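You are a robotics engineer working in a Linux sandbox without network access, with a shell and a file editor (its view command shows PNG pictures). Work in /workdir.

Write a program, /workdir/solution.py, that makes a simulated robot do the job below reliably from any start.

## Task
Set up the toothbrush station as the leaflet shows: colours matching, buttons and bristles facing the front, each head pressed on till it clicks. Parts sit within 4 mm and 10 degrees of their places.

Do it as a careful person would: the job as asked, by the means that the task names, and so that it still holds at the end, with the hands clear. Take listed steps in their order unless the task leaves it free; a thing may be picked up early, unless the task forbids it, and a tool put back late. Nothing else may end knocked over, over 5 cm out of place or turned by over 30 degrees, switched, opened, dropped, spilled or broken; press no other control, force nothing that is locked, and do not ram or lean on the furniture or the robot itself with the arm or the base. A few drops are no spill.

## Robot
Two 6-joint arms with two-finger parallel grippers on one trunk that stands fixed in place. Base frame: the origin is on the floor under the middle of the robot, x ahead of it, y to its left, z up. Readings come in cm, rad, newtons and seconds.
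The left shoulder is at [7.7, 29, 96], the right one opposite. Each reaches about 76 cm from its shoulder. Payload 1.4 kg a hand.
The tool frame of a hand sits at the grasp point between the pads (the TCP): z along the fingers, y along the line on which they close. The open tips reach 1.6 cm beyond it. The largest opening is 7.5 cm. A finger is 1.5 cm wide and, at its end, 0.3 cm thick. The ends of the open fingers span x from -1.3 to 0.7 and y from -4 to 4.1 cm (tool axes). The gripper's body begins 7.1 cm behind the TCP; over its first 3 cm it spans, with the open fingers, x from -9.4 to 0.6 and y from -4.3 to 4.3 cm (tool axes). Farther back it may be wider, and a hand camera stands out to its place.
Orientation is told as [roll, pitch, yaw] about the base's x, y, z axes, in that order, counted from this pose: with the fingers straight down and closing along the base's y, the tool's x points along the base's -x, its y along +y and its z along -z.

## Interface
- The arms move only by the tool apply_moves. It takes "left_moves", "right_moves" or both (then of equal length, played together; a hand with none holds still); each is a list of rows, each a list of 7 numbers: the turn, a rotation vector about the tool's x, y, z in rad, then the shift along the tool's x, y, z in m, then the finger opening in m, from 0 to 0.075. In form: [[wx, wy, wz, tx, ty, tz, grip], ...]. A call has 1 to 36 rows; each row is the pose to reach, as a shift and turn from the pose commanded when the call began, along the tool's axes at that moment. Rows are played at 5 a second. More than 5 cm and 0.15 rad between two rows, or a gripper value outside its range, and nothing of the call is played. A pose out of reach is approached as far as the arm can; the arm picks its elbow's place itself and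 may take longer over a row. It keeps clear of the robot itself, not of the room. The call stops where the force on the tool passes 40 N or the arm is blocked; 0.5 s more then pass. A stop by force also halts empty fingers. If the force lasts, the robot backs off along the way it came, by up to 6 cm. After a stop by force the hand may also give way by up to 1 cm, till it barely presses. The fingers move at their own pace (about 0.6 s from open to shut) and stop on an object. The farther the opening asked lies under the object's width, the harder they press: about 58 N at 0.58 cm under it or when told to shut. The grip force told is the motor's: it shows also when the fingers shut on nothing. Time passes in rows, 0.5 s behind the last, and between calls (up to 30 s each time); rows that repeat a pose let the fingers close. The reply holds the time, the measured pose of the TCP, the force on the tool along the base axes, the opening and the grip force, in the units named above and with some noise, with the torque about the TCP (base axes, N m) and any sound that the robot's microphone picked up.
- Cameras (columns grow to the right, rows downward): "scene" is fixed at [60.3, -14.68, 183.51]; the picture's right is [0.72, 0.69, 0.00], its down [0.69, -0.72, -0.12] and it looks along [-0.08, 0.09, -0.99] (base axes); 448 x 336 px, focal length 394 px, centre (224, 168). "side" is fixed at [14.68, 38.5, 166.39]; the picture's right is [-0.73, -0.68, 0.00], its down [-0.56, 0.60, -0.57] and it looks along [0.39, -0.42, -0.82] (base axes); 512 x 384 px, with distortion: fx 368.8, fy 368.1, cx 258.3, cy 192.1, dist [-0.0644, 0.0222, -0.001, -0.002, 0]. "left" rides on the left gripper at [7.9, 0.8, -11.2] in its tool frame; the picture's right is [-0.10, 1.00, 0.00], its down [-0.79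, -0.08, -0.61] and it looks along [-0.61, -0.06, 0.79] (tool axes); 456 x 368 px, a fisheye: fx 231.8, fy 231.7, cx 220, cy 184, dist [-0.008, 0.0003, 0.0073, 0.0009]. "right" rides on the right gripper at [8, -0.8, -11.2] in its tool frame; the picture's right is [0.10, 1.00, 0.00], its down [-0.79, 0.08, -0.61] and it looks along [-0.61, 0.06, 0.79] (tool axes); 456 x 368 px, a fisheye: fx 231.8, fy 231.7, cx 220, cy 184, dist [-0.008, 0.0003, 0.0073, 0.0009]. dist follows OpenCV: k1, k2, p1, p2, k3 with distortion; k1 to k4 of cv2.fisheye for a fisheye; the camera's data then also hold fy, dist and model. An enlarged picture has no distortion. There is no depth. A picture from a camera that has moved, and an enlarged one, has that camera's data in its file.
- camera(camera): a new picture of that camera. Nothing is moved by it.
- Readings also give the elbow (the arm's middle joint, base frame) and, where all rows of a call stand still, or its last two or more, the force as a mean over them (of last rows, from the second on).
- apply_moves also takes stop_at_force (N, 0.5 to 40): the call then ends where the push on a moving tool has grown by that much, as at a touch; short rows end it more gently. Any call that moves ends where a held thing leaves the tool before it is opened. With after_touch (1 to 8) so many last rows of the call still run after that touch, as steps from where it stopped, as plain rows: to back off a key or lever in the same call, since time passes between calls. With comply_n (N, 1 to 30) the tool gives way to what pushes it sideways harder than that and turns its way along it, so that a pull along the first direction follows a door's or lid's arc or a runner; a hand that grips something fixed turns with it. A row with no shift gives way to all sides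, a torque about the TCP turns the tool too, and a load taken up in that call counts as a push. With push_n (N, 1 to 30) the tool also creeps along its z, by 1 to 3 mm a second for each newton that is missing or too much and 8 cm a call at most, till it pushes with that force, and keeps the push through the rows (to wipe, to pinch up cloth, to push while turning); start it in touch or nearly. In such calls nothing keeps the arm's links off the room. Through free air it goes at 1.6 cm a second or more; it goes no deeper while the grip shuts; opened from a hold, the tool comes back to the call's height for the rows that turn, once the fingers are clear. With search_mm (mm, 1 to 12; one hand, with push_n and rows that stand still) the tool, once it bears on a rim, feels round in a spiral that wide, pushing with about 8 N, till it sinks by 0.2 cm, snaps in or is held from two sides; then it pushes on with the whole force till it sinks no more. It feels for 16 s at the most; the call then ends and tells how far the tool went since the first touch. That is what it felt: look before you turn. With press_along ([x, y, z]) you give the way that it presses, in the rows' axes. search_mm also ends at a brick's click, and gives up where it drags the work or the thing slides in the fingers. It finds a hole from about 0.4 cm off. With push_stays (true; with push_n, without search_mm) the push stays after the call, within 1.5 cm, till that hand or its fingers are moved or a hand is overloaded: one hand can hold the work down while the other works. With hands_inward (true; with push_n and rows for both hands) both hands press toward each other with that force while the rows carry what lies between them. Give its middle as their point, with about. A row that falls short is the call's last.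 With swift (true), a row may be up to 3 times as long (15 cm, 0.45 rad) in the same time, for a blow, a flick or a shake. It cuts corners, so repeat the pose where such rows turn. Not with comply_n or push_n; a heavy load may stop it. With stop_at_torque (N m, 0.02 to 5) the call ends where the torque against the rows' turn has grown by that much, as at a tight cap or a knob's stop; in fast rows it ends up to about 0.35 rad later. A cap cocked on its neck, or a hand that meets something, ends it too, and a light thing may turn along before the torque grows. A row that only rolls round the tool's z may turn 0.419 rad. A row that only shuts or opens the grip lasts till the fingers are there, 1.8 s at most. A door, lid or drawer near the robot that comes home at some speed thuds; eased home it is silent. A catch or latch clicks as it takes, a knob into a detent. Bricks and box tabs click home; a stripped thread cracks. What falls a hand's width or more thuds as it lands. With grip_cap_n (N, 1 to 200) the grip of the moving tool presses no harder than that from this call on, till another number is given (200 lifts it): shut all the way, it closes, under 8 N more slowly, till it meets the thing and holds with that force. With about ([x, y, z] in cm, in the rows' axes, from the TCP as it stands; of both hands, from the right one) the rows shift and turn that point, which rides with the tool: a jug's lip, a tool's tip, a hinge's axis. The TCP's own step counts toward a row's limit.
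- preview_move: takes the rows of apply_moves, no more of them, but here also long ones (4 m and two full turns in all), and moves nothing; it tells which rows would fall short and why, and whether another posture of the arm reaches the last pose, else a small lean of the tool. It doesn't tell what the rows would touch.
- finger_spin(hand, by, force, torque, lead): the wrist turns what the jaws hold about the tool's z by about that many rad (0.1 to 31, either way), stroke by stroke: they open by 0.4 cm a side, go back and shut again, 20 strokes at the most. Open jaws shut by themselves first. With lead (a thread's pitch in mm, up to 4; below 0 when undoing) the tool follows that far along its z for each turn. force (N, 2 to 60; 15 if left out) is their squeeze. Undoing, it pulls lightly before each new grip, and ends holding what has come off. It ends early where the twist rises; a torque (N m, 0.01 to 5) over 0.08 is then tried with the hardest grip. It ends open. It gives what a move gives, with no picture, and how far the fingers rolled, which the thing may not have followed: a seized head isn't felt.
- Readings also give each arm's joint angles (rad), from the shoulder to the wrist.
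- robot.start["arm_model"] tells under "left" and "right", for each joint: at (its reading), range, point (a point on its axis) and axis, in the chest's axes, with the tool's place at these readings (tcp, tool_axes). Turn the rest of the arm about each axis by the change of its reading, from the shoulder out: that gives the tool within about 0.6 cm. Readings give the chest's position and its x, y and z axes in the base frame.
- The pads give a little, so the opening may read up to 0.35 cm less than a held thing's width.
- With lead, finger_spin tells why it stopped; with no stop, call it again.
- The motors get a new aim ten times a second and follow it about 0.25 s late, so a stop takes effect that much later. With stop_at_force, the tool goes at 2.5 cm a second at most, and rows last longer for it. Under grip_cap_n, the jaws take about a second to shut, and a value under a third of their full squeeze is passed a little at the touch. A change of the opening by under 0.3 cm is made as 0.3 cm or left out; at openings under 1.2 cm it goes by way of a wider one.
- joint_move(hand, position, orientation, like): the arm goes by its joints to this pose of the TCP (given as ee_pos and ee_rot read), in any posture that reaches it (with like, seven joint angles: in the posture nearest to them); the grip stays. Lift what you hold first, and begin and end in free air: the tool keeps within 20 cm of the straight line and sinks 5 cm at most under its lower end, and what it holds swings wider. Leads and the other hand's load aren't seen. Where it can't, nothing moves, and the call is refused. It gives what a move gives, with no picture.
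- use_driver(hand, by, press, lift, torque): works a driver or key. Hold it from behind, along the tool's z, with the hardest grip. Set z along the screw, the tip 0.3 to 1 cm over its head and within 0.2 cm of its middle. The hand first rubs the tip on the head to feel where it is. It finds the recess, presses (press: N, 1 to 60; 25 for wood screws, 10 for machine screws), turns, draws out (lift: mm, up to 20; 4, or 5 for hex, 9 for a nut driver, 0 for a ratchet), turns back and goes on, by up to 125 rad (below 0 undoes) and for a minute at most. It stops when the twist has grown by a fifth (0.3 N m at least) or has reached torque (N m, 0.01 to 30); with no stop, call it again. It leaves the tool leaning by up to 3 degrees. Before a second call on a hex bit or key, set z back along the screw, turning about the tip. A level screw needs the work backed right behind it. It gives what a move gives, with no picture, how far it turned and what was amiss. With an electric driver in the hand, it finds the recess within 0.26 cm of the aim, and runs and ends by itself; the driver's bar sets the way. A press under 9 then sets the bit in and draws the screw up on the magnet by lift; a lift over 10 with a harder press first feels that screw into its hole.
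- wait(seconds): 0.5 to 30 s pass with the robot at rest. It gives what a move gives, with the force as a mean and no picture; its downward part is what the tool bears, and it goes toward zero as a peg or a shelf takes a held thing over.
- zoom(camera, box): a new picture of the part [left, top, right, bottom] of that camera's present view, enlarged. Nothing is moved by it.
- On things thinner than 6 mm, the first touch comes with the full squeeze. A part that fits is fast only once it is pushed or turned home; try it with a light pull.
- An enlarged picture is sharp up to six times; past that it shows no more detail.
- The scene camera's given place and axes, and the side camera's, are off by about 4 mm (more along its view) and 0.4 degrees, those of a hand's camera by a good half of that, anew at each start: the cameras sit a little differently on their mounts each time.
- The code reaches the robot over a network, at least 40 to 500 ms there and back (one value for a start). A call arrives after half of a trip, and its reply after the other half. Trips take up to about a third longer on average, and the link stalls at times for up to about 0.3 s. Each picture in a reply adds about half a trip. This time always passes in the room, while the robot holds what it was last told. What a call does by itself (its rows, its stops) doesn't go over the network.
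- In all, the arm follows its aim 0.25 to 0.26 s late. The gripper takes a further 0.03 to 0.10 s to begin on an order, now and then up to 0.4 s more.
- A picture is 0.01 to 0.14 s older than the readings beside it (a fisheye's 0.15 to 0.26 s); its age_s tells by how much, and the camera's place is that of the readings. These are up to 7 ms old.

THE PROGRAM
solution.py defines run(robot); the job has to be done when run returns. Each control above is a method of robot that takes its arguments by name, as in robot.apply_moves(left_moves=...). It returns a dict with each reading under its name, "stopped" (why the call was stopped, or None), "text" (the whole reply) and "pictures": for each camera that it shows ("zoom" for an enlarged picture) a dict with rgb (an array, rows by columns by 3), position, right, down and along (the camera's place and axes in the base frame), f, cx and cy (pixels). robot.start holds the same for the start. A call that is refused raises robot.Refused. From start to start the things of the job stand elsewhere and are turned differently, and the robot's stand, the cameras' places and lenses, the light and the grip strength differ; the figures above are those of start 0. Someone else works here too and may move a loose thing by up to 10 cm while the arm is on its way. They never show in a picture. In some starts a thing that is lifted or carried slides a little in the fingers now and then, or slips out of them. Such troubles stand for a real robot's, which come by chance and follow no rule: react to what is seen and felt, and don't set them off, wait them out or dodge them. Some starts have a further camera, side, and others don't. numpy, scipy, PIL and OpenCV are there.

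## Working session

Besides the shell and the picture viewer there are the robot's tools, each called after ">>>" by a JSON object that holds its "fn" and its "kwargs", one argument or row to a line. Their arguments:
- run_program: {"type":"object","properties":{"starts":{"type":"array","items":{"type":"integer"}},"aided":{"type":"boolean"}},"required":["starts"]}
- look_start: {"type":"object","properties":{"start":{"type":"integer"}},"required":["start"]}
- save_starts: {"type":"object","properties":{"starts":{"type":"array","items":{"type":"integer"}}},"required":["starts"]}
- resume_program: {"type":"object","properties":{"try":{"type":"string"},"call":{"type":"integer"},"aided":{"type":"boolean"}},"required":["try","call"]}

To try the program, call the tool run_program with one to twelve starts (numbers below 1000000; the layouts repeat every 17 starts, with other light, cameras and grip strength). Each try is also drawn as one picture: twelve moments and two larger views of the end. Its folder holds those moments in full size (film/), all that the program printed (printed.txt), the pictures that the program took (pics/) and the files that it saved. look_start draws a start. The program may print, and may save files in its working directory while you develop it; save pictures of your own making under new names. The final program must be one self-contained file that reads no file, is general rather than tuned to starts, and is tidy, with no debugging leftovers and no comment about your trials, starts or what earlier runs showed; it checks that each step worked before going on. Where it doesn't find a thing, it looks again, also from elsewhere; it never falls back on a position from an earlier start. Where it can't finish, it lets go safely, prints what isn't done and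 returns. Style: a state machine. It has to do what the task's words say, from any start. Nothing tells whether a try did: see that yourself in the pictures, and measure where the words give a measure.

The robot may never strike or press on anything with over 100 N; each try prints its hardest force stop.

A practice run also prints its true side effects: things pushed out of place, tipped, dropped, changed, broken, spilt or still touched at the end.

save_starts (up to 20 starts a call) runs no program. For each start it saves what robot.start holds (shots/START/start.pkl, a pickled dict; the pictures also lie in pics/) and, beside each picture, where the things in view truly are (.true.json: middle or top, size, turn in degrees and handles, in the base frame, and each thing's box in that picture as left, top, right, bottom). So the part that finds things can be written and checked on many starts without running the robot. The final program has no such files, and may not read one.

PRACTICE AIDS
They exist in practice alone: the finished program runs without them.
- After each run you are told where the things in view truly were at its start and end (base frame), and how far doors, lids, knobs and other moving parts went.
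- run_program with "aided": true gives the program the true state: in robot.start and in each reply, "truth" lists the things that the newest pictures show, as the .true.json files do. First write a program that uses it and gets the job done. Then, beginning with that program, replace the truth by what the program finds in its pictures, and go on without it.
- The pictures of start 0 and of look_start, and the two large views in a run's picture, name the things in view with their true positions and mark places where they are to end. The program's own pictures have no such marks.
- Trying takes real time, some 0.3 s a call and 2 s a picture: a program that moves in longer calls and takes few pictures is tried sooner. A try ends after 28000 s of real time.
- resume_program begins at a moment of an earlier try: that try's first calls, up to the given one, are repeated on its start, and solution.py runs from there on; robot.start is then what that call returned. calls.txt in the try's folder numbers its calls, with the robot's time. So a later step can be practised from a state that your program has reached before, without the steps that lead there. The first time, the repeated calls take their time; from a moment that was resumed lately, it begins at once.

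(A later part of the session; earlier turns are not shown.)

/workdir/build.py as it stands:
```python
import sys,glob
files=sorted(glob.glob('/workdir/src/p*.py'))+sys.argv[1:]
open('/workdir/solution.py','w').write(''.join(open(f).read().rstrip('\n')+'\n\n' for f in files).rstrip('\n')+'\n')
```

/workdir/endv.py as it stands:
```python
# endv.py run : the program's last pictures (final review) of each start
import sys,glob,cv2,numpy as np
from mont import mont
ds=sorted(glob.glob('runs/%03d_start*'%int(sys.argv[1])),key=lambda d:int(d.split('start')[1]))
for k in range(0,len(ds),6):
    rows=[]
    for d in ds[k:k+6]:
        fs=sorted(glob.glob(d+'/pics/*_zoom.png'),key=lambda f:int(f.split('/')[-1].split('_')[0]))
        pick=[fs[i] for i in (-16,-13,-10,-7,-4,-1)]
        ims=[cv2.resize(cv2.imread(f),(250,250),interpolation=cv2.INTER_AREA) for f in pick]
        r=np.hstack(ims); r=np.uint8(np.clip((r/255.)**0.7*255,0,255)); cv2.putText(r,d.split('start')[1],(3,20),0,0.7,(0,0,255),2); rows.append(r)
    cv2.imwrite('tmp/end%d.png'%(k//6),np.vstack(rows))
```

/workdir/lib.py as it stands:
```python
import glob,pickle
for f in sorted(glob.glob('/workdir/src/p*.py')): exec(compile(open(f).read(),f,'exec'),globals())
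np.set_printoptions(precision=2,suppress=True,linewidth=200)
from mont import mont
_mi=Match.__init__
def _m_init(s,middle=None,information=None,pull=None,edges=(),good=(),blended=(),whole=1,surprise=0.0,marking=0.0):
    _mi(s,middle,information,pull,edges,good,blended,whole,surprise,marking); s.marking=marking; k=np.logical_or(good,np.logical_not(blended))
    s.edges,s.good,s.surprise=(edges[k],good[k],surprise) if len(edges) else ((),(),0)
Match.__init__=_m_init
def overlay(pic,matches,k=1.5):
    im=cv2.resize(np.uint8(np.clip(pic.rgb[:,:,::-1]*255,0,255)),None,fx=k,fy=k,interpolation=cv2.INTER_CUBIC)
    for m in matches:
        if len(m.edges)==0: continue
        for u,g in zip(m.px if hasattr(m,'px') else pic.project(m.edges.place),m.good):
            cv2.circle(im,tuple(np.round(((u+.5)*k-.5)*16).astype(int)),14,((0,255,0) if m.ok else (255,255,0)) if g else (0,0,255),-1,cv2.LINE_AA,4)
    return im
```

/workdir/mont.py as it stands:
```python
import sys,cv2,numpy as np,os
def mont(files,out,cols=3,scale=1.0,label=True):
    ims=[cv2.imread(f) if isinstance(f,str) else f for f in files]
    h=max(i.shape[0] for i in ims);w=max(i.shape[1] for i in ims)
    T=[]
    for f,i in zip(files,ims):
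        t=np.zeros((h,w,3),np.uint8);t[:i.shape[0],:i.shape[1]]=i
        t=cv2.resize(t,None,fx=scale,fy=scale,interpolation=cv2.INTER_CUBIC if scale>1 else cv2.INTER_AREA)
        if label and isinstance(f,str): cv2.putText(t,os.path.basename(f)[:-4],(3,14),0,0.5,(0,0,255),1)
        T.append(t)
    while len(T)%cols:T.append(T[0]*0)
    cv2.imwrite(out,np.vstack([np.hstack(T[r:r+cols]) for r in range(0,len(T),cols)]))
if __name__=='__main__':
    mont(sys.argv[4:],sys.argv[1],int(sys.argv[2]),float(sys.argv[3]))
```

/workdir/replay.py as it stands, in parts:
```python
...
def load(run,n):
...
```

```bash
cd /workdir && cat src/p6_plan.py
```

```text
# ------------------------------------------------------------------ planning

ROBOT_BODY = (Block([-60, -50, 0], [17, 50, 93]), Block([-60, -10, 0], [7, 10, 200]))
FAR = 3.0
RIM = 5.5  # how far the table goes on beyond the sides that the arms keep within

# For each kind of part: the heights on its axis where it may be held, the best of them, and how
# far beyond the TCP its axis then lies.
HOLDS = {"handle": ((1.3, 2.8, 4.3, 5.4, 6.5, 7.5, 8.7, 9.9, 11.3), 7.0, 0.3),
         "ring": ((0.5,), 0.5, 1.0),
         "head": ((0.8, 1.5, 2.0, 2.4, 3.1, 3.8), 2.2, 0.6),
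         "timer": ((1.0, 2.5, 4.3, 6.0, 7.4), 6.5, 0.2),
         "beaker": ((1.6, 3.0, 4.4, 5.8, 7.0), 5.8, 0.0)}
PITCHES = np.arange(-150, 151, 5)
YAWS = np.arange(-180, 180, 10)
BACK_OFF = 4.5
SPARE = 1.2
LIFT = 3.2
DEAD_END = 20.0


def shape_distance(body, points):
    return np.min([part.distance(points) for part in body.solids], 0)


class Grasps:
    """The ways to hold a part: poses of the hand in the part's axes, by hold and by yaw."""

    def __init__(self, body, arm):
        (heights, best, depth), width = HOLDS[body.kind], WIDTH[body.kind]
        style, height, pitch, yaw = combinations(range(3), heights, PITCHES, YAWS)
        R, cos, sin = aim(pitch, yaw), np.cos(np.radians(pitch)), np.sin(np.radians(pitch))
        # Style 0 holds it deep in the pads. The others use the very tips, which then stay clear
        # of what it rests on: 1 if it lies, 2 if it is a ring that stands.
        overlap = width / 2 - 0.32
        depth = np.choose(style, [depth, 1.6 + (np.maximum(0.9 * cos, -0.7 * cos) - overlap)
                                  / np.maximum(abs(sin), 0.1), 1.25])
        if body.kind == "ring":
            height = np.where(style == 2, 0.18, -0.1) + (1.6 - depth) * abs(cos) + np.maximum(0.7 * sin, -0.9 * sin)
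            height = np.where(style == 1, best, height)
        self.hands = Pose(along(height, EZ) - along(depth, R[..., 2]), R)
        fits = np.choose(style, [True, (abs(sin) > 0.7) & (width < 3), (cos > 0.4) & (body.kind == "ring")])
        cost = (0.15 * (height - best)) ** 2 + 0.1 * (pitch < 0) + 0.4 * (style > 0)
        if body.kind == "head":
            cost += ramp(abs(pitch), 15, 70) + 1.5 * (abs(height - 2) > 1) + 0.8 * ramp(abs(yaw), 15, 75)
        else:
            cost += ramp(abs(pitch), 55, 150) + 2.0 * (body.kind == "handle") * (abs(height - best) > 3.5)
        self.cost = np.where(fits, cost, np.inf)
        shut, wide = arm.gripper_balls(width), arm.gripper_balls(width + SPARE)
        shut[FINGERS.stop:, 3] += 0.6
        for balls, back in ((shut, 0), (wide, 1), (wide, 2)):
            for live in batches(np.flatnonzero(np.isfinite(self.cost)), 1000):
                points = self.hands[live].out(balls[:, :3] - back * EZ)
                self.cost[live[(shape_distance(body, points) - balls[:, 3]).min(1) < -0.03]] = np.inf


class Planner:
    """Finds postures and paths that keep the arms clear of everything known."""

    def __init__(self, world):
        self.world, self.grasps = world, {}
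        self.rng = np.random.default_rng(0)
        self.sides = [arm.points[0, 1] + 9 * arm.sign for arm in (world.arms["right"], world.arms["left"])]
        self.obstructed = {side: [] for side in world.arms}

    def widen(self, points):
        """Notes that there is no wall as far to the sides as these points."""
        self.sides = [min(self.sides[0], points[:, 1].min()), max(self.sides[1], points[:, 1].max())]

    def other(self, arm):
        return self.world.arms["right" if arm.side == "left" else "left"]

    def load(self, arm):
        return next((b for b in self.world.bodies.values() if b.parent == arm.side), None)

    def room_gaps(self, centres, radii, skip=(), beyond=RIM):
        """How far each ball is from the table, the things on it and walls this far beyond the sides, up to FAR."""
        world = self.world
        gaps = np.minimum(centres[..., 1] - self.sides[0], self.sides[1] - centres[..., 1]) + beyond
        gaps = np.minimum(gaps, centres[..., 2] - world.pose("table").p[2])
        gaps, radii = np.minimum(gaps - radii, FAR), np.broadcast_to(radii, gaps.shape)
        for body in world.bodies.values():
            if body.name in skip or world.carried(body.name) or not body.solids:
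                continue
            pose = world.pose(body.name)
            low, high = (corner + FAR * k for corner, k in zip(body.bounds(pose), (-1, 1)))
            close = np.nonzero((centres[..., 2] - radii < high[2]) & (centres[..., 1] - radii < high[1])
                               & (centres[..., 1] + radii > low[1]) & (centres[..., 0] + radii > low[0]))
            points, sizes, found = pose.into(centres[close]), radii[close], gaps[close]
            for part in body.solids if len(points) else ():
                near = np.flatnonzero(norm(points - part.centre) < part.size + sizes + found)
                found[near] = np.minimum(found[near], part.distance(points[near]) - sizes[near])
            gaps[close] = found
        return gaps

    def room(self, arm, q, opening, skip=(), passing=False):
        """For each posture: the room that the arm has, as a share of what it should have.
        On the way it should have more, and its load and the other arm count as well."""
        hands, joints = arm.frames(q)
        balls, (links, link_radii) = arm.gripper_balls(opening), arm.link_balls(joints)
        if passing and self.load(arm):
            skin = self.load(arm).local.out(self.load(arm).skin)
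            balls = np.vstack([np.c_[skin, np.zeros(len(skin))], balls])
        centres = np.concatenate([links[:, 7:], hands.out(balls[:, :3])], 1)
        radii = np.r_[link_radii[7:], balls[:, 3]]
        wish = np.interp(radii, (0.15, 1.0, 4.0), (1.5, 1.8, 2.8) if passing else (0.5, 1.2, 2.5))
        gaps = self.room_gaps(centres, radii, skip, arm.venture)
        for block in ROBOT_BODY:
            gaps = np.minimum(gaps, block.distance(centres) - radii)
        ends = np.stack([centres[:, -1], hands.p], 1)
        room = np.minimum((gaps / wish).min(1), norm(ends[:, :, None] - links[:, None, :13]).min((1, 2)) - 7)
        if passing:
            theirs, their_radii = self.other(arm).balls()
            mine, bulky = (radii > 1.3) | (radii < 0.2), (their_radii > 1.3) | (their_radii < 0.2)
            apart = norm(centres[:, mine, None] - theirs[bulky]) - radii[mine, None] - their_radii[bulky]
            room = np.minimum(room, apart.min((1, 2)) / 4 - 0.25)
        for posture in self.obstructed[arm.side]:
            room = np.minimum(room, norm((q - posture) * (10, 10, 10, 4, 2, 2)))
        return room

    def parking(self, arm):
        """A high posture that leaves the middle free: as far to the arm's side as there is room."""
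        postures = np.tile(arm.solve(Pose([32, arm.points[0, 1], 105], aim(20))), (7, 1))
        postures[:, 0] += arm.sign * arm.axes[0, 2] * np.radians(np.linspace(30, 0, 7))
        return postures[np.argmax(np.minimum(self.room(arm, postures, OPEN), 1.05))]

    # ---- paths

    def route(self, arm, goal, opening):
        """The corners of a clear path in joint space from where the arm is to a posture: the
        first with room to spare, else the roomiest. None if there is none."""
        ends = np.array([arm.q, goal])
        first, last = self.room(arm, ends, opening, passing=True)
        best, best_room = None, min(first, last, 0.55) - 0.08
        for corners in self.detours(arm, ends) if last >= 0 else ():
            path = between(corners, 0.03)
            tools = arm.chain(path)[0]
            way = np.r_[0, np.cumsum(norm(np.diff(tools.p, axis=0)))]
            least = np.minimum(first + 0.06 * way, last + 0.06 * (way[-1] - way)) - 0.08
            room = self.room(arm, path, opening, passing=True)
            if (room > np.minimum(least, 0.9)).all():
                return corners[1:]
            if room.min() > best_room and (room > np.minimum(least, 0.5)).all():
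                best, best_room = corners[1:], room.min()
        return best

    def detours(self, arm, ends):
        """Paths between two postures: the straight one, then ones by ever wider ways round."""
        yield ends
        hands = arm.frames(ends)[0]
        for size in (3, 5, 8, 12, 18, 25):
            rises = [size * EZ, size * (EZ - 0.6 * EX), size * (0.7 * EZ - 0.7 * hands.axis)]
            rises += list(size * (0.6 * EZ + 0.6 * self.rng.normal(size=(8, 2, 3))))
            for rise in rises:
                up, down = hands.shifted(rise)
                straight = Pose.join([line(hands[0], up, 5), line(up, down, 9), line(down, hands[1], 5)])[:-1]
                for vias in map(arm.joints_for, (up, down, hands.shifted(rise), straight)):
                    if np.any(arm.leeway(vias) > 0):
                        yield np.vstack([ends[0], vias[arm.leeway(vias) > 0], ends[1]])
        for _ in range(60):
            vias = ends + self.rng.normal(size=(2, 6)) * 0.25 - (0, 0.35, 0, 0, 0, 0)
            if arm.leeway(vias).min() > 0:
                yield np.vstack([ends[0], vias, ends[1]])

    # ---- views

    def vantages(self, arm, points, distance, cost_of_way, but, lowest):
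        """Postures from which the arm's camera sees these points, the best first, with the hand
        and its camera above the height lowest. cost_of_way judges the way the camera looks."""
        target = points.mean(0)
        pitch, yaw, aside, scale = combinations(np.arange(-10, 101, 11), np.arange(-96, 97, 12),
                                                (-0.45, 0, 0.45), (0.8, 1, 1.3, 1.7))
        R = aim(pitch, yaw)
        way = turned(R, unit(np.c_[0 * aside - 0.25, aside, 0 * aside + 0.97]))
        eyes = target - along(distance * scale, way)
        hands = Pose(eyes - R @ arm.mount.p, R)
        q = arm.joints_for(hands)
        allowed = (arm.leeway(q) > 0.08) & (np.minimum(eyes[:, 2], hands.p[:, 2]) > lowest)
        cost = np.where(allowed, cost_of_way(way) + abs(np.log(scale)) + 0.4 * abs(aside)
                        + 0.08 * norm(q - arm.q), np.inf)
        order = np.argsort(cost)[:np.isfinite(cost).sum()]
        for batch in batches(order, 60):
            for i in batch[self.room(arm, q[batch], arm.grip, passing=True) > 1]:
                if self.world.hidden(points, eyes[i], but, [self.other(arm)]).mean() < 0.25:
                    yield q[i]

    # ---- grasps

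    def stance_cost(self, arm, body, hands, lift=LIFT):
        """What it costs to take or leave a part with the hand at each of these poses: to go between there
        and above it with the part, to go between there and behind it without, and to shut there."""
        stations = [(0, 0, SPARE), (lift, 0, 0), (0, BACK_OFF, SPARE), (0, BACK_OFF / 3, SPARE), (lift / 2, 0, 0)]
        cost = 3 * hands.R[:, 2, 1] ** 2 + np.where(hands.axis[:, 2] > 0.2, np.inf, 0)
        cost[(arm.leeway(arm.solve(hands)) < -0.1) | (abs(hands.R[:, 2, 1]) > 0.6)] = np.inf
        postures = np.zeros((len(stations), len(cost), 6))
        for k, (rise, back, _) in enumerate(stations):
            live = np.flatnonzero(np.isfinite(cost))
            postures[k, live] = arm.joints_for(hands[live].shifted(rise * EZ - back * hands.axis[live]))
            leeway = arm.leeway(postures[k, live])
            cost[live] += np.where(leeway > 0.04, 0.3 * ramp(leeway, 0.5, 0) ** 2, np.inf)
            cost[live] += ramp(postures[k, live, ELBOW], 0.75, STRETCHED) ** 2
        for k, (_, _, spare) in enumerate(stations):
            for live in batches(np.flatnonzero(np.isfinite(cost)), 1000):
                room = self.room(arm, postures[k, live], WIDTH[body.kind] + spare, [body.name])
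                cost[live] += np.where(room > 0.25, ramp(room, 1.1, 0) ** 2, np.inf)
        for live in batches(np.flatnonzero(np.isfinite(cost)), 1000):
            cost[live[self.room(arm, postures[0, live], WIDTH[body.kind], [body.name]) < -0.15]] = np.inf
        for posture in self.obstructed[arm.side]:
            cost += ramp(norm(postures - posture).min(0), 0.7, 0.1)
        return cost

    def opening(self, arm, body, hand):
        """How far to open the fingers to take a part: generously, if there is room."""
        postures = arm.joints_for(hand.shifted(along([0, -1.5, -3], hand.axis)))
        openings = np.minimum(WIDTH[body.kind] + SPARE + np.array([1.0, 0.5, 0]), OPEN)
        return max(openings, key=lambda opening: min(self.room(arm, postures, opening, [body.name]).min(), 0.5))

    def ways_to_hold(self, body, arm):
        if (body.kind, arm.side) not in self.grasps:
            self.grasps[body.kind, arm.side] = Grasps(body, arm)
        return self.grasps[body.kind, arm.side]

    def grasp_costs(self, arm, body, pose, lift=LIFT):
        """The cost of each way to hold a part at this pose, by hold and by yaw."""
        grasps = self.ways_to_hold(body, arm)
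        cost, live = grasps.cost / 2, np.flatnonzero(np.isfinite(grasps.cost))
        cost[live] += self.stance_cost(arm, body, pose @ grasps.hands[live], lift)
        return cost.reshape(-1, len(YAWS))

    def goal_costs(self, body, goal, turn_cost, lift):
        """For each arm: the cost of each way to hold a part that is to be left at a goal.
        turn_cost says what it costs, by YAWS, to leave it turned there."""
        straight = [self.grasp_costs(arm, body, goal, lift) for arm in self.world.arms.values()]
        return [np.min([np.roll(costs, -yaw // 10, 1) + extra for yaw, extra in zip(YAWS, turn_cost)], 0)
                for costs in straight]

    def staging_costs(self, arm, body, stages, costs):
        """For each of some poses of a part: the cheapest way to hold it there, with its cost."""
        grasps, costs = self.ways_to_hold(body, arm), costs.flatten()
        live, balls = np.flatnonzero(np.isfinite(costs)), arm.gripper_balls(WIDTH[body.kind] + SPARE)
        hands = stages[0] @ grasps.hands[live]
        lowest = (hands.out(balls[:, :3])[..., 2] - balls[:, 3]).min(1) - stages[0].out(body.skin)[:, 2].min()
        costs[live] += np.where((hands.axis[:, 2] < -0.3) & (lowest > 0.15), 6 * hands.R[:, 2, 1] ** 2, np.inf)
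        jumbled = costs + self.rng.uniform(0, 0.7, len(costs))
        best = np.argsort(jumbled)[:min(14, np.isfinite(costs).sum())]
        found = np.full((len(stages.p), len(best) + 1), np.inf)
        if len(best):
            stage, way = combinations(range(len(stages.p)), best)
            found[:, :-1] = (costs[way] + self.stance_cost(arm, body, stages[stage] @ grasps.hands[way])).reshape(
                len(found), -1)
        return found.min(1), np.r_[best, 0][found.argmin(1)]

    @staticmethod
    def attitudes(body, grasp):
        """The ways a part may be put down from a grasp: standing, and lying under the hand."""
        side = unit(cross(EZ, grasp.R[:, 1]))
        up = -side * np.sign(side @ grasp.axis + 1e-6)
        return ([np.eye(3)] * (body.kind != "handle")
                + [np.array([EZ, cross(up, EZ), up])] * (body.kind != "ring"))

    def detour(self, body, points):
        return norm(points - self.world.middle(body.name)) + norm(points - self.world.pose("board").p)

    def flat_poses(self, body, attitude, spots, count):
        """Poses of a part in this attitude on some of these spots: on the table, or well on the board."""
        board, chance = self.world.pose("board"), np.exp(-self.detour(body, spots) / 14)
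        places = self.rng.choice(spots, count, p=chance / chance.sum())
        yaws = self.rng.uniform(0, 360, count)
        if body.kind == "handle":
            yaws[::4] = heading(board.R[:, 0])
        poses = Pose(places + self.rng.uniform(-0.7, 0.7, (count, 3)) * (1, 1, 0), yawed(yaws) @ attitude)
        poses = poses.shifted(-square_to(poses.R @ body.middle, EZ) - (body.skin @ attitude[2]).min() * EZ)
        footing = board.into(poses.out(body.skin[::5]))[..., :2]
        return poses[(abs(footing) < np.array(BOARD_HALF) - 0.6).all((1, 2)) | (places[:, 2] < board.p[2] - 0.5)]

    def leaning_poses(self, attitude, count):
        """Poses of a handle that lies with its foot on the table and its neck on the board's front edge."""
        neck, y = self.rng.uniform((8.6, 3 - BOARD_HALF[1]), (10.2, BOARD_HALF[1] - 3), (count, 2)).T
        R = turn(along(-np.arcsin(BOARD_HEIGHT / neck), EY)) @ attitude
        over_edge = along(y, EY) + (-BOARD_HALF[0], 0, WIDTH["handle"] / 2)
        return self.world.pose("board") @ Pose(over_edge - along(neck, R[..., 2]), R)

    def stages(self, body, attitude, spots):
        """Free poses for a part in this attitude, and their costs. A good one is near, and one
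        from which the part cannot roll toward the table's edge."""
        poses, firm = self.flat_poses(body, attitude, spots, 9000), KDTree(spots[:, :2])
        if body.kind == "handle":
            poses = Pose.join([poses, self.leaning_poses(attitude, 1500)])
        middles, roll = poses.out(body.middle), cross(poses.axis, EZ)
        astray = firm.query((middles + 8 * np.array([roll, -roll]))[..., :2])[0].max(0)
        costs = (0.015 * self.detour(body, middles) + 0.15 * np.maximum(astray - 1, 0)
                 + (3.0 if body.kind == "handle" else 0.5) * abs(roll @ self.world.pose("board").R[:, 0]))
        fits = firm.query(poses.p[:, :2])[0] < 6.5
        for live in batches(np.flatnonzero(fits), 1000):
            fits[live] = self.room_gaps(poses[live].out(body.skin) + EZ, 0, [body.name]).min(1) > 0.97
        best = np.flatnonzero(fits)[np.argsort((costs - 0.8 * self.rng.gumbel(size=len(costs)))[fits])[:300]]
        return poses[best], costs[best]

    def best_stage(self, body, stages, costs, leave):
        """The cost and the index of the stage that is best, given the move from there to the goal.
        Where no stage has such a move, chance has a say, so that the next try begins differently."""
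        live = np.flatnonzero(np.isfinite(costs))
        if not len(live):
            return np.inf, 0
        onward = [self.staging_costs(arm, body, stages[live], at_goal)[0]
                  for arm, at_goal in zip(self.world.arms.values(), leave)]
        costs = costs[live] + np.min(onward + [DEAD_END + self.rng.uniform(0, 1.5, len(live))], 0)
        return costs.min(), live[costs.argmin()]

    def transfer(self, body, leave, spots, aside=False):
        """The next move that brings a part toward a goal with the costs leave: an arm, the hand's
        pose in the part's axes, and where to put it down on the way (None: at the goal, unless
        it is to go aside). None if there is no such move."""
        arms = list(self.world.arms.values())
        take = [self.grasp_costs(arm, body, self.world.pose(body.name)) for arm in arms]
        options = [(np.inf if aside else (a + b).min(), arm, (a + b).argmin(), None)
                   for arm, a, b in zip(arms, take, leave)]
        if aside or (min(option[0] for option in options) > 2.5 and np.min(leave) < np.inf):
            for arm, costs in zip(arms, take):
                options += self.staged_options(arm, body, costs, leave, spots) if costs.min() < np.inf else []
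        cost, arm, way, stage = min(options, key=lambda option: option[0])
        return (arm, self.ways_to_hold(body, arm).hands[way], stage) if cost < np.inf else None

    def staged_options(self, arm, body, take, leave, spots):
        """Moves that put a part down, standing or lying, on its way to the goal."""
        least = np.inf
        for attitude in self.attitudes(body, self.ways_to_hold(body, arm).hands[take.argmin()]) * 3:
            stages, costs = self.stages(body, attitude, spots)
            if len(costs) and least > 3.5:
                first, ways = self.staging_costs(arm, body, stages, take)
                cost, best = self.best_stage(body, stages, costs + first, leave)
                least = min(least, cost)
                yield 1.5 + cost, arm, ways[best], stages[best]

    def resting_place(self, arm, body, leave, spots):
        """A free pose in which the arm can put down the part that it holds, or None."""
        grasp, options = body.local.inverse(), [(np.inf, None)]
        for attitude in self.attitudes(body, grasp):
            stages, costs = self.stages(body, attitude, spots)
            costs += np.min([self.stance_cost(arm, body, stages.shifted(gap * EZ) @ grasp) + 2 * DEAD_END * gap
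                             for gap in (0, 0.5, 1.0, 2.0, 4.0)], 0)
            if np.isfinite(costs).any():
                cost, best = self.best_stage(body, stages, costs, leave)
                options.append((cost, stages[best]))
        return min(options, key=lambda option: option[0])[1]
```

```bash
cd /workdir && ls runs/039_start147/pics | grep png | awk -F_ '{print $1"_"$2}' | tr '\n' ' ' | cut -c1-4000; ls runs/039_start147/film; awk 'NR>=660 && NR<=770' runs/039_start147/calls.txt | awk '{printf "%s:%s:%s ", $1,$2,substr($4,1,1)}'
```

```text
000_left.png 000_right.png 000_scene.png 000_side.png 005_zoom.png 006_zoom.png 011_zoom.png 012_zoom.png 016_zoom.png 017_zoom.png 020_zoom.png 021_zoom.png 025_zoom.png 026_zoom.png 029_zoom.png 030_zoom.png 035_zoom.png 036_zoom.png 041_zoom.png 042_zoom.png 045_zoom.png 046_zoom.png 050_zoom.png 051_zoom.png 054_zoom.png 055_zoom.png 059_zoom.png 061_zoom.png 065_zoom.png 069_zoom.png 073_zoom.png 078_zoom.png 082_zoom.png 085_zoom.png 089_zoom.png 093_zoom.png 097_zoom.png 1000_zoom.png 1001_zoom.png 1005_zoom.png 1006_zoom.png 1009_zoom.png 100_zoom.png 1010_zoom.png 1013_zoom.png 1014_zoom.png 1018_zoom.png 1019_zoom.png 1022_zoom.png 1023_zoom.png 1026_zoom.png 1027_zoom.png 1030_zoom.png 1031_zoom.png 1034_zoom.png 1035_zoom.png 1038_zoom.png 1039_zoom.png 1042_zoom.png 1043_zoom.png 1046_zoom.png 1047_zoom.png 104_zoom.png 1050_zoom.png 1051_zoom.png 1055_zoom.png 1056_zoom.png 1060_zoom.png 1061_zoom.png 1064_zoom.png 1065_zoom.png 1068_zoom.png 1069_zoom.png 1072_zoom.png 1073_zoom.png 1076_zoom.png 1077_zoom.png 107_zoom.png 1080_zoom.png 1081_zoom.png 1084_zoom.png 1085_zoom.png 1088_zoom.png 1089_zoom.png 1092_zoom.png 1093_zoom.png 1096_zoom.png 1097_zoom.png 1101_zoom.png 1102_zoom.png 1105_zoom.png 1106_zoom.png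 112_zoom.png 117_zoom.png 123_zoom.png 127_zoom.png 142_zoom.png 146_zoom.png 150_zoom.png 165_zoom.png 166_zoom.png 169_zoom.png 170_zoom.png 175_zoom.png 176_zoom.png 179_zoom.png 180_zoom.png 184_zoom.png 187_zoom.png 192_zoom.png 198_zoom.png 203_zoom.png 204_zoom.png 223_zoom.png 224_zoom.png 229_zoom.png 233_zoom.png 237_zoom.png 240_zoom.png 255_zoom.png 259_zoom.png 263_zoom.png 270_zoom.png 275_zoom.png 276_zoom.png 296_zoom.png 297_zoom.png 301_zoom.png 305_zoom.png 313_zoom.png 316_zoom.png 332_zoom.png 335_zoom.png 339_zoom.png 346_zoom.png 351_zoom.png 352_zoom.png 376_zoom.png 377_zoom.png 381_zoom.png 385_zoom.png 393_zoom.png 397_zoom.png 398_zoom.png 401_zoom.png 402_zoom.png 418_zoom.png 419_zoom.png 423_zoom.png 426_zoom.png 430_zoom.png 435_zoom.png 440_zoom.png 441_zoom.png 444_zoom.png 445_zoom.png 466_zoom.png 467_zoom.png 472_zoom.png 475_zoom.png 479_zoom.png 486_zoom.png 491_zoom.png 492_zoom.png 495_zoom.png 496_zoom.png 512_zoom.png 513_zoom.png 517_zoom.png 521_zoom.png 525_zoom.png 532_zoom.png 536_zoom.png 537_zoom.png 540_zoom.png 541_zoom.png 571_zoom.png 572_zoom.png 576_zoom.png 579_zoom.png 584_zoom.png 591_zoom.png 595_zoom.png 596_zoom.png 599_zoom.png 600_zoom.png 625_zoom.png 626_zoom.png 630_zoom.png 633_zoom.png 637_zoom.png 642_zoom.png 651_zoom.png 652_zoom.png 655_zoom.png 656_zoom.png 660_zoom.png 661_zoom.png 664_zoom.png 665_zoom.png 668_zoom.png 671_zoom.png 676_zoom.png 680_zoom.png 686_zoom.png 689_zoom.png 703_zoom.png 708_zoom.png 712_zoom.png 719_zoom.png 722_zoom.png 737_zoom.png 742_zoom.png 746_zoom.png 753_zoom.png 757_zoom.png 758_zoom.png 785_zoom.png 786_zoom.png 791_zoom.png 795_zoom.png 801_zoom.png 804_zoom.png 808_zoom.png 813_zoom.png 823_zoom.png 824_zoom.png 827_zoom.png 828_zoom.png 832_zoom.png 833_zoom.png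 836_zoom.png 837_zoom.png 841_zoom.png 842_zoom.png 845_zoom.png 846_zoom.png 850_zoom.png 851_zoom.png 855_zoom.png 856_zoom.png 859_zoom.png 860_zoom.png 863_zoom.png 864_zoom.png 867_zoom.png 868_zoom.png 871_zoom.png 872_zoom.png 875_zoom.png 876_zoom.png 879_zoom.png 880_zoom.png 883_zoom.png 884_zoom.png 887_zoom.png 888_zoom.png 892_zoom.png 893_zoom.png 896_zoom.png 897_zoom.png 900_zoom.png 901_zoom.png 905_zoom.png 906_zoom.png 909_zoom.png 910_zoom.png 913_zoom.png 914_zoom.png 917_zoom.png 918_zoom.png 921_zoom.png 922_zoom.png 925_zoom.png 926_zoom.png 929_zoom.png 930_zoom.png 934_zoom.png 935_zoom.png 938_zoom.png 939_zoom.png 942_zoom.png 943_zoom.png 947_zoom.png 948_zoom.png 951_zoom.png 952_zoom.png 955_zoom.png 956_zoom.png 959_zoom.png 960_zoom.png 963_zoom.png 964_zoom.png 967_zoom.png 968_zoom.png 971_zoom.png 972_zoom.png 976_zoom.png 977_zoom.png 980_zoom.png 981_zoom.png 984_zoom.png 985_zoom.png 988_zoo
00_0s.png
01_34s.png
02_112s.png
03_173s.png
04_246s.png
05_379s.png
06_529s.png
07_812s.png
08_964s.png
09_1130s.png
10_1392s.png
11_1623s.png
660:1023.6:z 661:1024.8:a 662:1025.8:a 663:1026.7:a 664:1027.9:a 665:1029.9:a 666:1031.2:w 667:1031.2:z 668:1038.4:a 669:1039.7:w 670:1039.7:z 671:1042.1:a 672:1043.1:a 673:1044.1:a 674:1045.0:a 675:1046.0:a 676:1047.0:a 677:1048.0:a 678:1049.0:a 679:1050.0:a 680:1051.0:a 681:1052.1:a 682:1054.1:a 683:1058.8:a 684:1060.0:w 685:1060.1:z 686:1067.2:a 687:1072.2:a 688:1073.5:w 689:1073.6:z 690:1075.2:a 691:1077.5:a 692:1078.7:w 693:1078.8:z 694:1080.1:a 695:1081.3:a 696:1082.2:a 697:1083.4:a 698:1085.4:a 699:1086.7:w 700:1086.7:z 701:1092.0:a 702:1095.8:a 703:1097.1:w 704:1097.2:z 705:1097.7:z 706:1099.2:a 707:1100.2:a 708:1101.1:a 709:1102.1:a 710:1103.1:a 711:1104.1:a 712:1105.1:a 713:1106.0:a 714:1107.0:a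 715:1108.0:a 716:1109.0:a 717:1110.0:a 718:1110.9:a 719:1111.9:a 720:1112.9:a 721:1113.9:a 722:1114.9:a 723:1115.8:a 724:1116.8:a 725:1117.8:a 726:1118.8:a 727:1119.8:a 728:1120.8:a 729:1121.9:a 730:1123.9:a 731:1125.2:w 732:1125.2:z 733:1125.8:z 734:1130.1:a 735:1132.5:a 736:1133.8:w 737:1133.9:z 738:1140.3:a 739:1143.5:a 740:1144.8:w 741:1144.8:z 742:1146.8:a 743:1148.2:a 744:1150.6:a 745:1153.6:a 746:1154.9:w 747:1155.0:z 748:1165.6:a 749:1166.8:w 750:1166.9:z 751:1168.7:a 752:1170.9:a 753:1172.2:w 754:1172.3:z 755:1173.5:a 756:1175.6:a 757:1177.6:a 758:1178.8:w 759:1178.9:z 760:1188.4:a 761:1189.8:a 762:1191.2:a 763:1193.5:a 764:1194.7:a 765:1198.7:a 766:1203.1:a 767:1204.4:w 768:1204.5:z 769:1204.8:z 770:1208.1:a 
```

```bash
cd /workdir && cat src/p7_rig.py | sed -n 1,260p
```

```text
# ----------------------------------------------------------------------- rig

# How far a thing may be from where it is thought to be: in the fingers, where it is only guessed,
# where it was seen to rest, and on its seat.
SLIP = spread([0.5, 0.03, 0.5], [2, 8, 2])
GUESS = spread(0.5, 7)
SLIDE = spread([0.5, 0.5, 0.05], [0.7, 0.7, 7])
RATTLE = spread([0.1, 0.1, 0.3], [0.5, 0.5, 8])


class Setback(Exception):
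    """A step has not gone as planned."""


class Rig:
    """The robot's two arms and cameras, with the world as it is known."""

    def __init__(self, robot):
        self.robot = robot
        self.arms = {side: Arm(robot.start, side) for side in ("left", "right")}
        self.world = World(self.arms)
        self.planner = Planner(self.world)
        self.sounds, self.steady = "", True

    def level(self):
        return self.world.pose("table").p[2]

    def arms_by(self, place):
        """The arms, the one on a place's side first."""
        return sorted(self.arms.values(), key=lambda arm: -arm.sign * place[1])

    # ---- moving

    def send(self, arm, rows, **how):
        rows = np.c_[turn_of(rows.R), rows.p / 100, np.full(len(rows.p), arm.grip / 100)]
        try:
            reply = self.robot.apply_moves(**{arm.side + "_moves": rows.round(6).tolist()}, **how)
        except self.robot.Refused as refusal:
            raise Setback("a move of the %s arm was refused: %s" % (arm.side, refusal)) from None
        self.note(reply)
        self.steady = False
        if reply["stopped"] or any("out of reach" in key for key in reply):
            for each in self.arms.values() if reply["stopped"] else [arm]:
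                each.anchor()
            raise self.obstruction(arm, arm.q, reply["stopped"] or "a move was out of the %s arm's reach" % arm.side)

    def obstruction(self, arm, q, reason):
        """A setback at a posture, which is shunned from now on unless a held part may be to blame."""
        if not self.planner.load(arm):
            self.planner.obstructed[arm.side].append(q)
        return Setback(reason)

    def note(self, reply):
        for arm in self.arms.values():
            self.world.arm_moved(arm, arm.read(reply))
        self.sounds += str(reply.get("heard", ""))

    def play(self, arm, postures, free=True, **how):
        """Moves through joint postures, one a row, leading each joint by what friction and strain
        hold it back. What a free move falls short by is made up for in the next ones."""
        aims, before = [], arm.q
        for step in np.diff(np.vstack([arm.q, postures]), axis=0):
            arm.trend = np.clip(arm.trend + step / STIR, -1, 1)
            aims.append(arm.trend * FRICTION_LAG - arm.strain * SERVO_GIVE + arm.bias)
        aims = postures + np.array(aims)
        aims[:, ELBOW] = np.maximum(aims[:, ELBOW], STRETCHED / 2)
        rows = arm.chain(arm.told)[0].inverse() @ arm.chain(aims)[0]
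        self.send(arm, Pose.join([line(Pose(), rows[0], 2.8), rows[1:]]), **how)
        arm.told, short = aims[-1], postures[-1] - arm.q
        miss = arm.chain(arm.q)[0].to(arm.chain(postures[-1])[0])
        if free and (norm(miss[:3]) > 2.5 or norm(miss[3:]) > 0.09):
            if norm(arm.force) > 5:
                arm.bias = np.zeros(6)
                self.play(arm, np.tile(arm.q, (2, 1)), free=False)
            arm.anchor()
            raise self.obstruction(arm, arm.q, "the %s arm did not get where it was sent" % arm.side)
        if free:
            arm.bias = np.clip(arm.bias + short * (0.4 + 0.5 * ramp(norm(arm.q - before), 0.05, 0.5)), -0.1, 0.1)

    def stay(self, arm, rows=2, **how):
        self.send(arm, Pose(np.zeros((rows, 3))), **how)

    def set_grip(self, arm, opening, force=200):
        arm.grip = opening
        self.stay(arm, grip_cap_n=force)

    def follow(self, arm, corners, pace=3.5, **how):
        """Goes by straight lines in joint space through postures, at up to pace cm a row."""
        path = between(np.vstack([arm.q, corners]), 0.02)
        tools = arm.chain(path)[0]
        steps = tools[:-1].to(tools[1:])
        size = np.maximum(norm(steps[:, :3]) / pace, norm(steps[:, 3:]) / min(0.11, 0.04 * pace))
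        way = np.r_[0, np.cumsum(size + 1e-9)]
        count = int(way[-1]) + 2
        marks = np.r_[(np.arange(1, count) - 0.5) / (count - 1), 1, 1] * way[-1]
        postures = np.array([np.interp(marks, way, joint) for joint in path.T]).T
        for rows in np.array_split(postures, len(postures) // 32 + 1):
            self.play(arm, rows, **how)

    def glide(self, arm, hand, pace=1.0, **how):
        """Moves the hand on a straight line to a pose."""
        self.follow(arm, arm.joints_for(line(arm.hand(), hand, 1.0)), pace, **how)

    def settle(self, arm, hand, within, tries):
        """Closes the gap that friction leaves between the hand and a pose."""
        for _ in range(tries):
            miss = arm.hand().to(hand)
            if norm(miss[:3]) < within and norm(miss[3:]) < within / 8:
                break
            self.play(arm, np.tile(arm.joints_for(hand), (2, 1)))

    def withdraw(self, arm):
        """Takes the hand out of a tight place: upward with a part, else rather backward."""
        hand, load = arm.hand(), self.planner.load(arm)
        ways = [EZ] if load else [-hand.axis, unit(EZ - hand.axis), EZ]
        paths = [arm.joints_for(line(hand, hand.shifted(BACK_OFF * way), 1.0)) for way in ways]
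        paths = [path[np.minimum.accumulate(arm.leeway(path)) > 0] for path in paths]
        paths = [path for path in paths if len(path) > 1]
        rooms = [min(self.planner.room(arm, path, arm.opening, passing=True).min(), 0.3) + 0.02 * len(path)
                 for path in paths]
        if paths and hand.p[2] < self.level() + 26:
            self.follow(arm, paths[int(np.argmax(rooms))], 0.7)

    def travel(self, arm, q, grip=None):
        """Goes to a posture by a clear path, with the other arm out of the way if need be. A part
        that is about to touch something is lifted first."""
        if self.planner.load(arm) and self.planner.room(arm, arm.q[None], arm.opening, passing=True) < 0.2:
            self.withdraw(arm)
        opening = max(arm.opening, grip or 0)
        route = self.planner.route(arm, q, opening)
        other = self.planner.other(arm)
        if route is None and not self.parked(other):
            way = self.planner.route(other, self.planner.parking(other), other.opening)
            if way is not None:
                self.drive(other, way)
                route = self.planner.route(arm, q, opening)
        if route is None:
            self.planner.obstructed[arm.side].append(q)
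            raise Setback("there is no clear path for the %s arm" % arm.side)
        arm.grip = arm.grip if grip is None else grip
        self.drive(arm, route)

    def drive(self, arm, route):
        """Follows a route, gingerly if it may lead into the unknown. Where the empty hand meets
        something, it backs off."""
        load, path = self.planner.load(arm), between(np.vstack([arm.q, route]), 0.02)
        try:
            if arm.venture:
                self.follow(arm, route, 1.0, stop_at_force=18)
            else:
                self.follow(arm, route, 2.5 if load else 3.5)
        except Setback:
            if not load:
                self.follow(arm, path[max(norm(path - arm.q).argmin() - 8, 0)], 1.5)
            raise
        if load:
            self.world.loosen(load.name, spread([0.06, 0.01, 0.06], [0.2, 0.8, 0.2]))

    def parked(self, arm):
        return norm(arm.q - self.planner.parking(arm)) < 0.1

    def park(self, arm):
        if not self.parked(arm):
            self.travel(arm, self.planner.parking(arm))

    # ---- looking

    def view(self, arm, points, distance, cost_of_way, but=(), lowest=0.0):
        """Brings a camera to where it sees these points. False if there is no such place."""
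        for q in itertools.islice(self.planner.vantages(arm, points, distance, cost_of_way, but, lowest), 4):
            route = self.planner.route(arm, q, arm.opening)
            if route is not None:
                self.drive(arm, route)
                return True
        return False

    def look(self, arm, points):
        """An enlarged picture of these points from a hand's camera, once the arms have come to rest."""
        if not self.steady:
            self.note(self.robot.wait(seconds=0.7))
            self.steady = True
        data = self.robot.zoom(camera=arm.side, box=arm.window(points))["pictures"]["zoom"]
        picture = Picture(data, arm.gains)
        q = arm.solve(picture.eye @ arm.mount.inverse())
        self.world.arm_moved(arm, q - arm.q)
        arm.q, picture.eye = q, self.world.eye(arm)
        return picture

    def see(self, arm, names, margin=1.0, points=None, seek=True):
        """Pictures some things, or these points of them, and measures them. Returns their matches."""
        world = self.world
        if points is None:
            points = np.vstack([world.pose(name).out(world.bodies[name].skin) for name in names])
        margin += min(2.5 * world.doubt(names[0], arm.side, points.mean(0)), 3)
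        return self.measure(arm, self.look(arm, star(points[:, None], margin).reshape(-1, 3)), names, seek)

    def freedom(self, body):
        if not body.loose:
            return SLIP if body.parent in self.arms else RATTLE
        return SLIDE + spread(0, [0, 0, 7], body.local.R) if body.sure else GUESS

    def measure(self, arm, picture, names, seek=True):
        """Refines all that a picture shows, and may seek the named things farther off. A part
        that is missing from it is no longer sure."""
        world, matches = self.world, {}
        bodies = [world.bodies["station"], world.bodies["board"]]
        for body in bodies + sorted(world.parts(), key=lambda part: part.name not in names):
            jump = self.freedom(body) if seek and body.name in names else None
            matches[body.name] = world.measure(picture, arm, body.name, jump)
            if matches[body.name].absent and body.kind in LENGTH and not world.carried(body.name):
                body.sure = False
        return [matches[name] for name in names]
```

```bash
cd /workdir && P=runs/039_start147/pics; python3 mont.py tmp/m.png 5 0.55 $P/791_zoom.png $P/795_zoom.png $P/801_zoom.png $P/804_zoom.png $P/808_zoom.png $P/813_zoom.png $P/823_zoom.png $P/824_zoom.png $P/827_zoom.png $P/828_zoom.png; for n in 791 795 801 804 808 813 823 824 827; do python3 -c "
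import json;d=json.load(open('$P/${n}_zoom.json'));print($n,{k:(v if not isinstance(v,list) else [round(x,2) for x in v]) for k,v in d.items() if k in ('position','along','camera')})"; done; cat replay.py | head -60
```

```text
791 {'position': [35.12, 26.3, 96.04], 'along': [0.9, -0.44, -0.07]}
795 {'position': [22.91, -8.97, 84.62], 'along': [0.95, 0.09, -0.31]}
801 {'position': [33.64, -2.84, 102.38], 'along': [0.48, -0.4, -0.78]}
804 {'position': [22.6, -9.1, 84.28], 'along': [0.96, 0.09, -0.28]}
808 {'position': [25.08, -9.23, 80.38], 'along': [0.95, 0.09, -0.29]}
813 {'position': [25.01, -9.22, 83.67], 'along': [0.95, 0.1, -0.29]}
823 {'position': [33.71, 4.98, 99.7], 'along': [0.42, -0.8, -0.43]}
824 {'position': [33.71, 4.98, 99.7], 'along': [0.42, -0.8, -0.43]}
827 {'position': [23.93, -11.75, 99.78], 'along': [0.89, -0.08, -0.44]}
from lib import *
SHAPES=dict(PART_SHAPES,station=station_shape,board=lambda c:board_shape(),table=lambda c:[],leaflet=lambda c:leaflet_shape())
STARTS={}
def folder(run):
    a=str(run).split(':'); return glob.glob('/workdir/runs/%03d_start%s'%(int(a[0]),a[1] if len(a)>1 else '*'))[0]
def load(run,n):
    d=folder(run)
    if d not in STARTS: STARTS[d]=pickle.load(open(d+'/start.pkl','rb'))
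    side,call,data,snap,truth=pickle.load(open(d+'/s%03d.pkl'%n,'rb'))
    data['rgb']=cv2.imread(d+'/s%03d.png'%n)[:,:,::-1].copy()
    arms={h:Arm(STARTS[d],h) for h in('left','right')}; W=World(arms)
    for h,(q,e,o) in snap['arms'].items(): arms[h].q,arms[h].errors,arms[h].opening=q,e,o; arms[h].grip=o
    c=snap['cov'].astype(float); W.cov=(c+c.T)/2; W.slots=snap['slots']
    for name,kind,colour,parent,p,R,sure in snap['bodies']:
        b=Body(name,kind,SHAPES[kind](colour),colour); b.parent,b.local=parent,Pose(p,R); b.sure=sure; W.bodies[name]=b
    return W,arms[side],data,truth
class Fake:
    class Refused(Exception): pass
    def __init__(s,start): s.start=start
def task_of(run,n):
    W,arm,data,_=load(run,n); d=folder(run)
    T=Task(Fake(STARTS[d])); T.world=W; T.arms=W.arms; T.planner=Planner(W)
    p=Picture(data,arm.gains); p.eye=W.eye(arm); return T,arm,p
```

View /workdir/tmp/m.png

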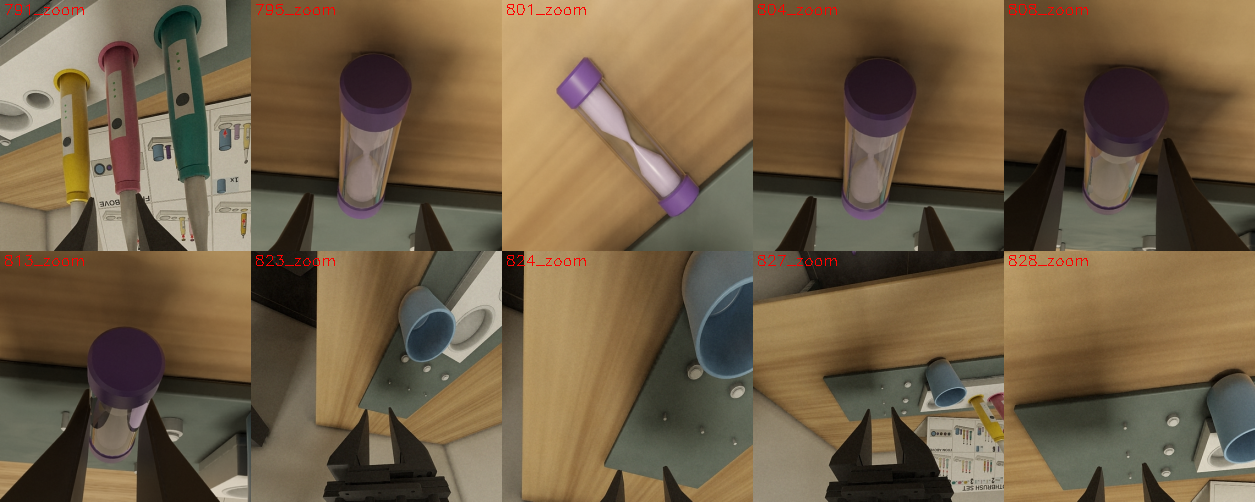

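```bash
cd /workdir && cat > solution.py <<'EOF'
def run(robot):
    s = robot.start
    print({k: v for k, v in s.items() if k.startswith("right") or k in ("t", "stopped", "heard")})
    print(s.get("text", "")[:600])
    for cam in ("scene", "side", "right"):
        r = robot.camera(camera=cam)
        print([(t.get("name"), t.get("middle")) for t in r.get("truth", []) if "timer" in str(t.get("name"))])
EOF
```

```text
(no output)
```

>>> {"fn": "resume_program", "kwargs": {
  "try": "runs/039_start147",
  "call": 760,
  "aided": true
}}

```text
start 147: the program ran to its end; ended at 1189 s after 3 calls; force stops 0; side effects: brush timer on the floor; picture: runs/040_start147/film.png
truly, at the start (base frame, cm): toothbrush handle middle [53.0, 41.4, 77.0], turned -90.0 degrees; name ring middle [47.0, -4.5, 76.5], turned -90.0 degrees; toothbrush handle middle [53.0, 35.2, 77.0], turned -90.0 degrees; name ring middle [59.0, -4.5, 76.5], turned -90.0 degrees; toothbrush handle middle [53.0, 47.6, 77.0], turned -90.0 degrees; name ring middle [53.0, -4.5, 76.5], turned -90.0 degrees; sand timer middle [38.7, -8.3, 75.1], turned -90.0 degrees; rinsing beaker middle [51.4, -16.6, 79.6], turned -103.0 degrees; brush head middle [58.8, -11.0, 78.9], turned -80.0 degrees; brush head middle [52.8, -11.0, 78.9], turned -98.0 degrees; brush head middle [46.8, -11.0, 78.9], turned -86.0 degrees; toothbrush station middle [52.0, 14.0, 76.7], turned -90.0 degrees; toothbrush board middle [53.0, 14.0, 75.4], turned -90.0 degrees
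truly, at the end (base frame, cm): toothbrush handle middle [52.6, 24.5, 84.3], turned -89.0 degrees; name ring middle [52.7, 24.6, 90.1], turned -143.0 degrees; toothbrush handle middle [52.6, 19.3, 84.3], turned -90.0 degrees; name ring middle [52.7, 19.3, 90.1], turned -44.0 degrees; toothbrush handle middle [52.6, 14.2, 84.3], turned -89.0 degrees; name ring middle [52.6, 14.2, 90.1], turned -147.0 degrees; sand timer middle [32.4, -9.2, 75.1], turned 23.0 degrees; rinsing beaker middle [44.1, 2.0, 79.6], turned -54.0 degrees; brush head middle [52.4, 19.3, 94.1], turned -88.0 degrees; brush head middle [52.4, 14.2, 94.2], turned -92.0 degrees; brush head middle [52.4, 24.5, 94.2], turned -92.0 degrees; toothbrush station middle [52.0, 14.0, 76.7], turned -90.0 degrees; toothbrush board middle [53.0, 14.0, 75.4], turned -90.0 degrees
{'stopped': 'stopped in row 22 (right hand): the held thing left the tool; the commanded pose is now the measured one', 't': 1188.4, 'right_ee_pos': [44.64, -11.43, 85.72], 'right_ee_rot': [0.103, 0.903, -1.143], 'right_force': [-0.4, -0.5, 0.9], 'right_torque': [-0.02, -0.01, 0.03], 'right_opening': 0.0, 'right_grasp_force': 20.0, 'right_joint angles': [0.082, 0.946, 0.0, 1.349, 1.114, 0.693, 1.147], 'right_elbow': [29.3, -28.1, 111.4], "right joints allow a turn about the tool's z of": [0.873, -3.316]}
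t: 1188.4
left_ee_pos: [28.3, 42.92, 105.09]
left_ee_rot: [0.005, -0.346, 0.516]
left_force: [0.5, 0.0, -0.1]
left_torque: [-0.01, 0.01, -0.03]
left_opening: 2.62
left_grasp_force: 0.1
left_joint angles: [-0.522, -0.168, 0.0, 1.691, 1.272, 1.574, -0.005]
left_elbow: [3.91, 28.81, 121.99]
right_ee_pos: [44.64, -11.43, 85.72]
right_ee_rot: [0.103, 0.903, -1.143]
right_force: [-0.4, -0.5, 0.9]
right_torque: [-0.02, -0.01, 0.03]
right_opening: 0.0
right_grasp_force: 20.0
right_joint angles: [0.082, 0.946, 0.0, 1.349, 1.114, 0.693, 1.147]
right_elbow: [29.3, -28.1, 111.4]
right joints allow a turn 
[('sand timer', None)]
[('sand timer', None)]
[('sand timer', None)]
```

```bash
cd /workdir && python3 build.py && cmp solution.py tmp/final_b.py && echo restored && python3 endv.py 39
```

```text
restored
```

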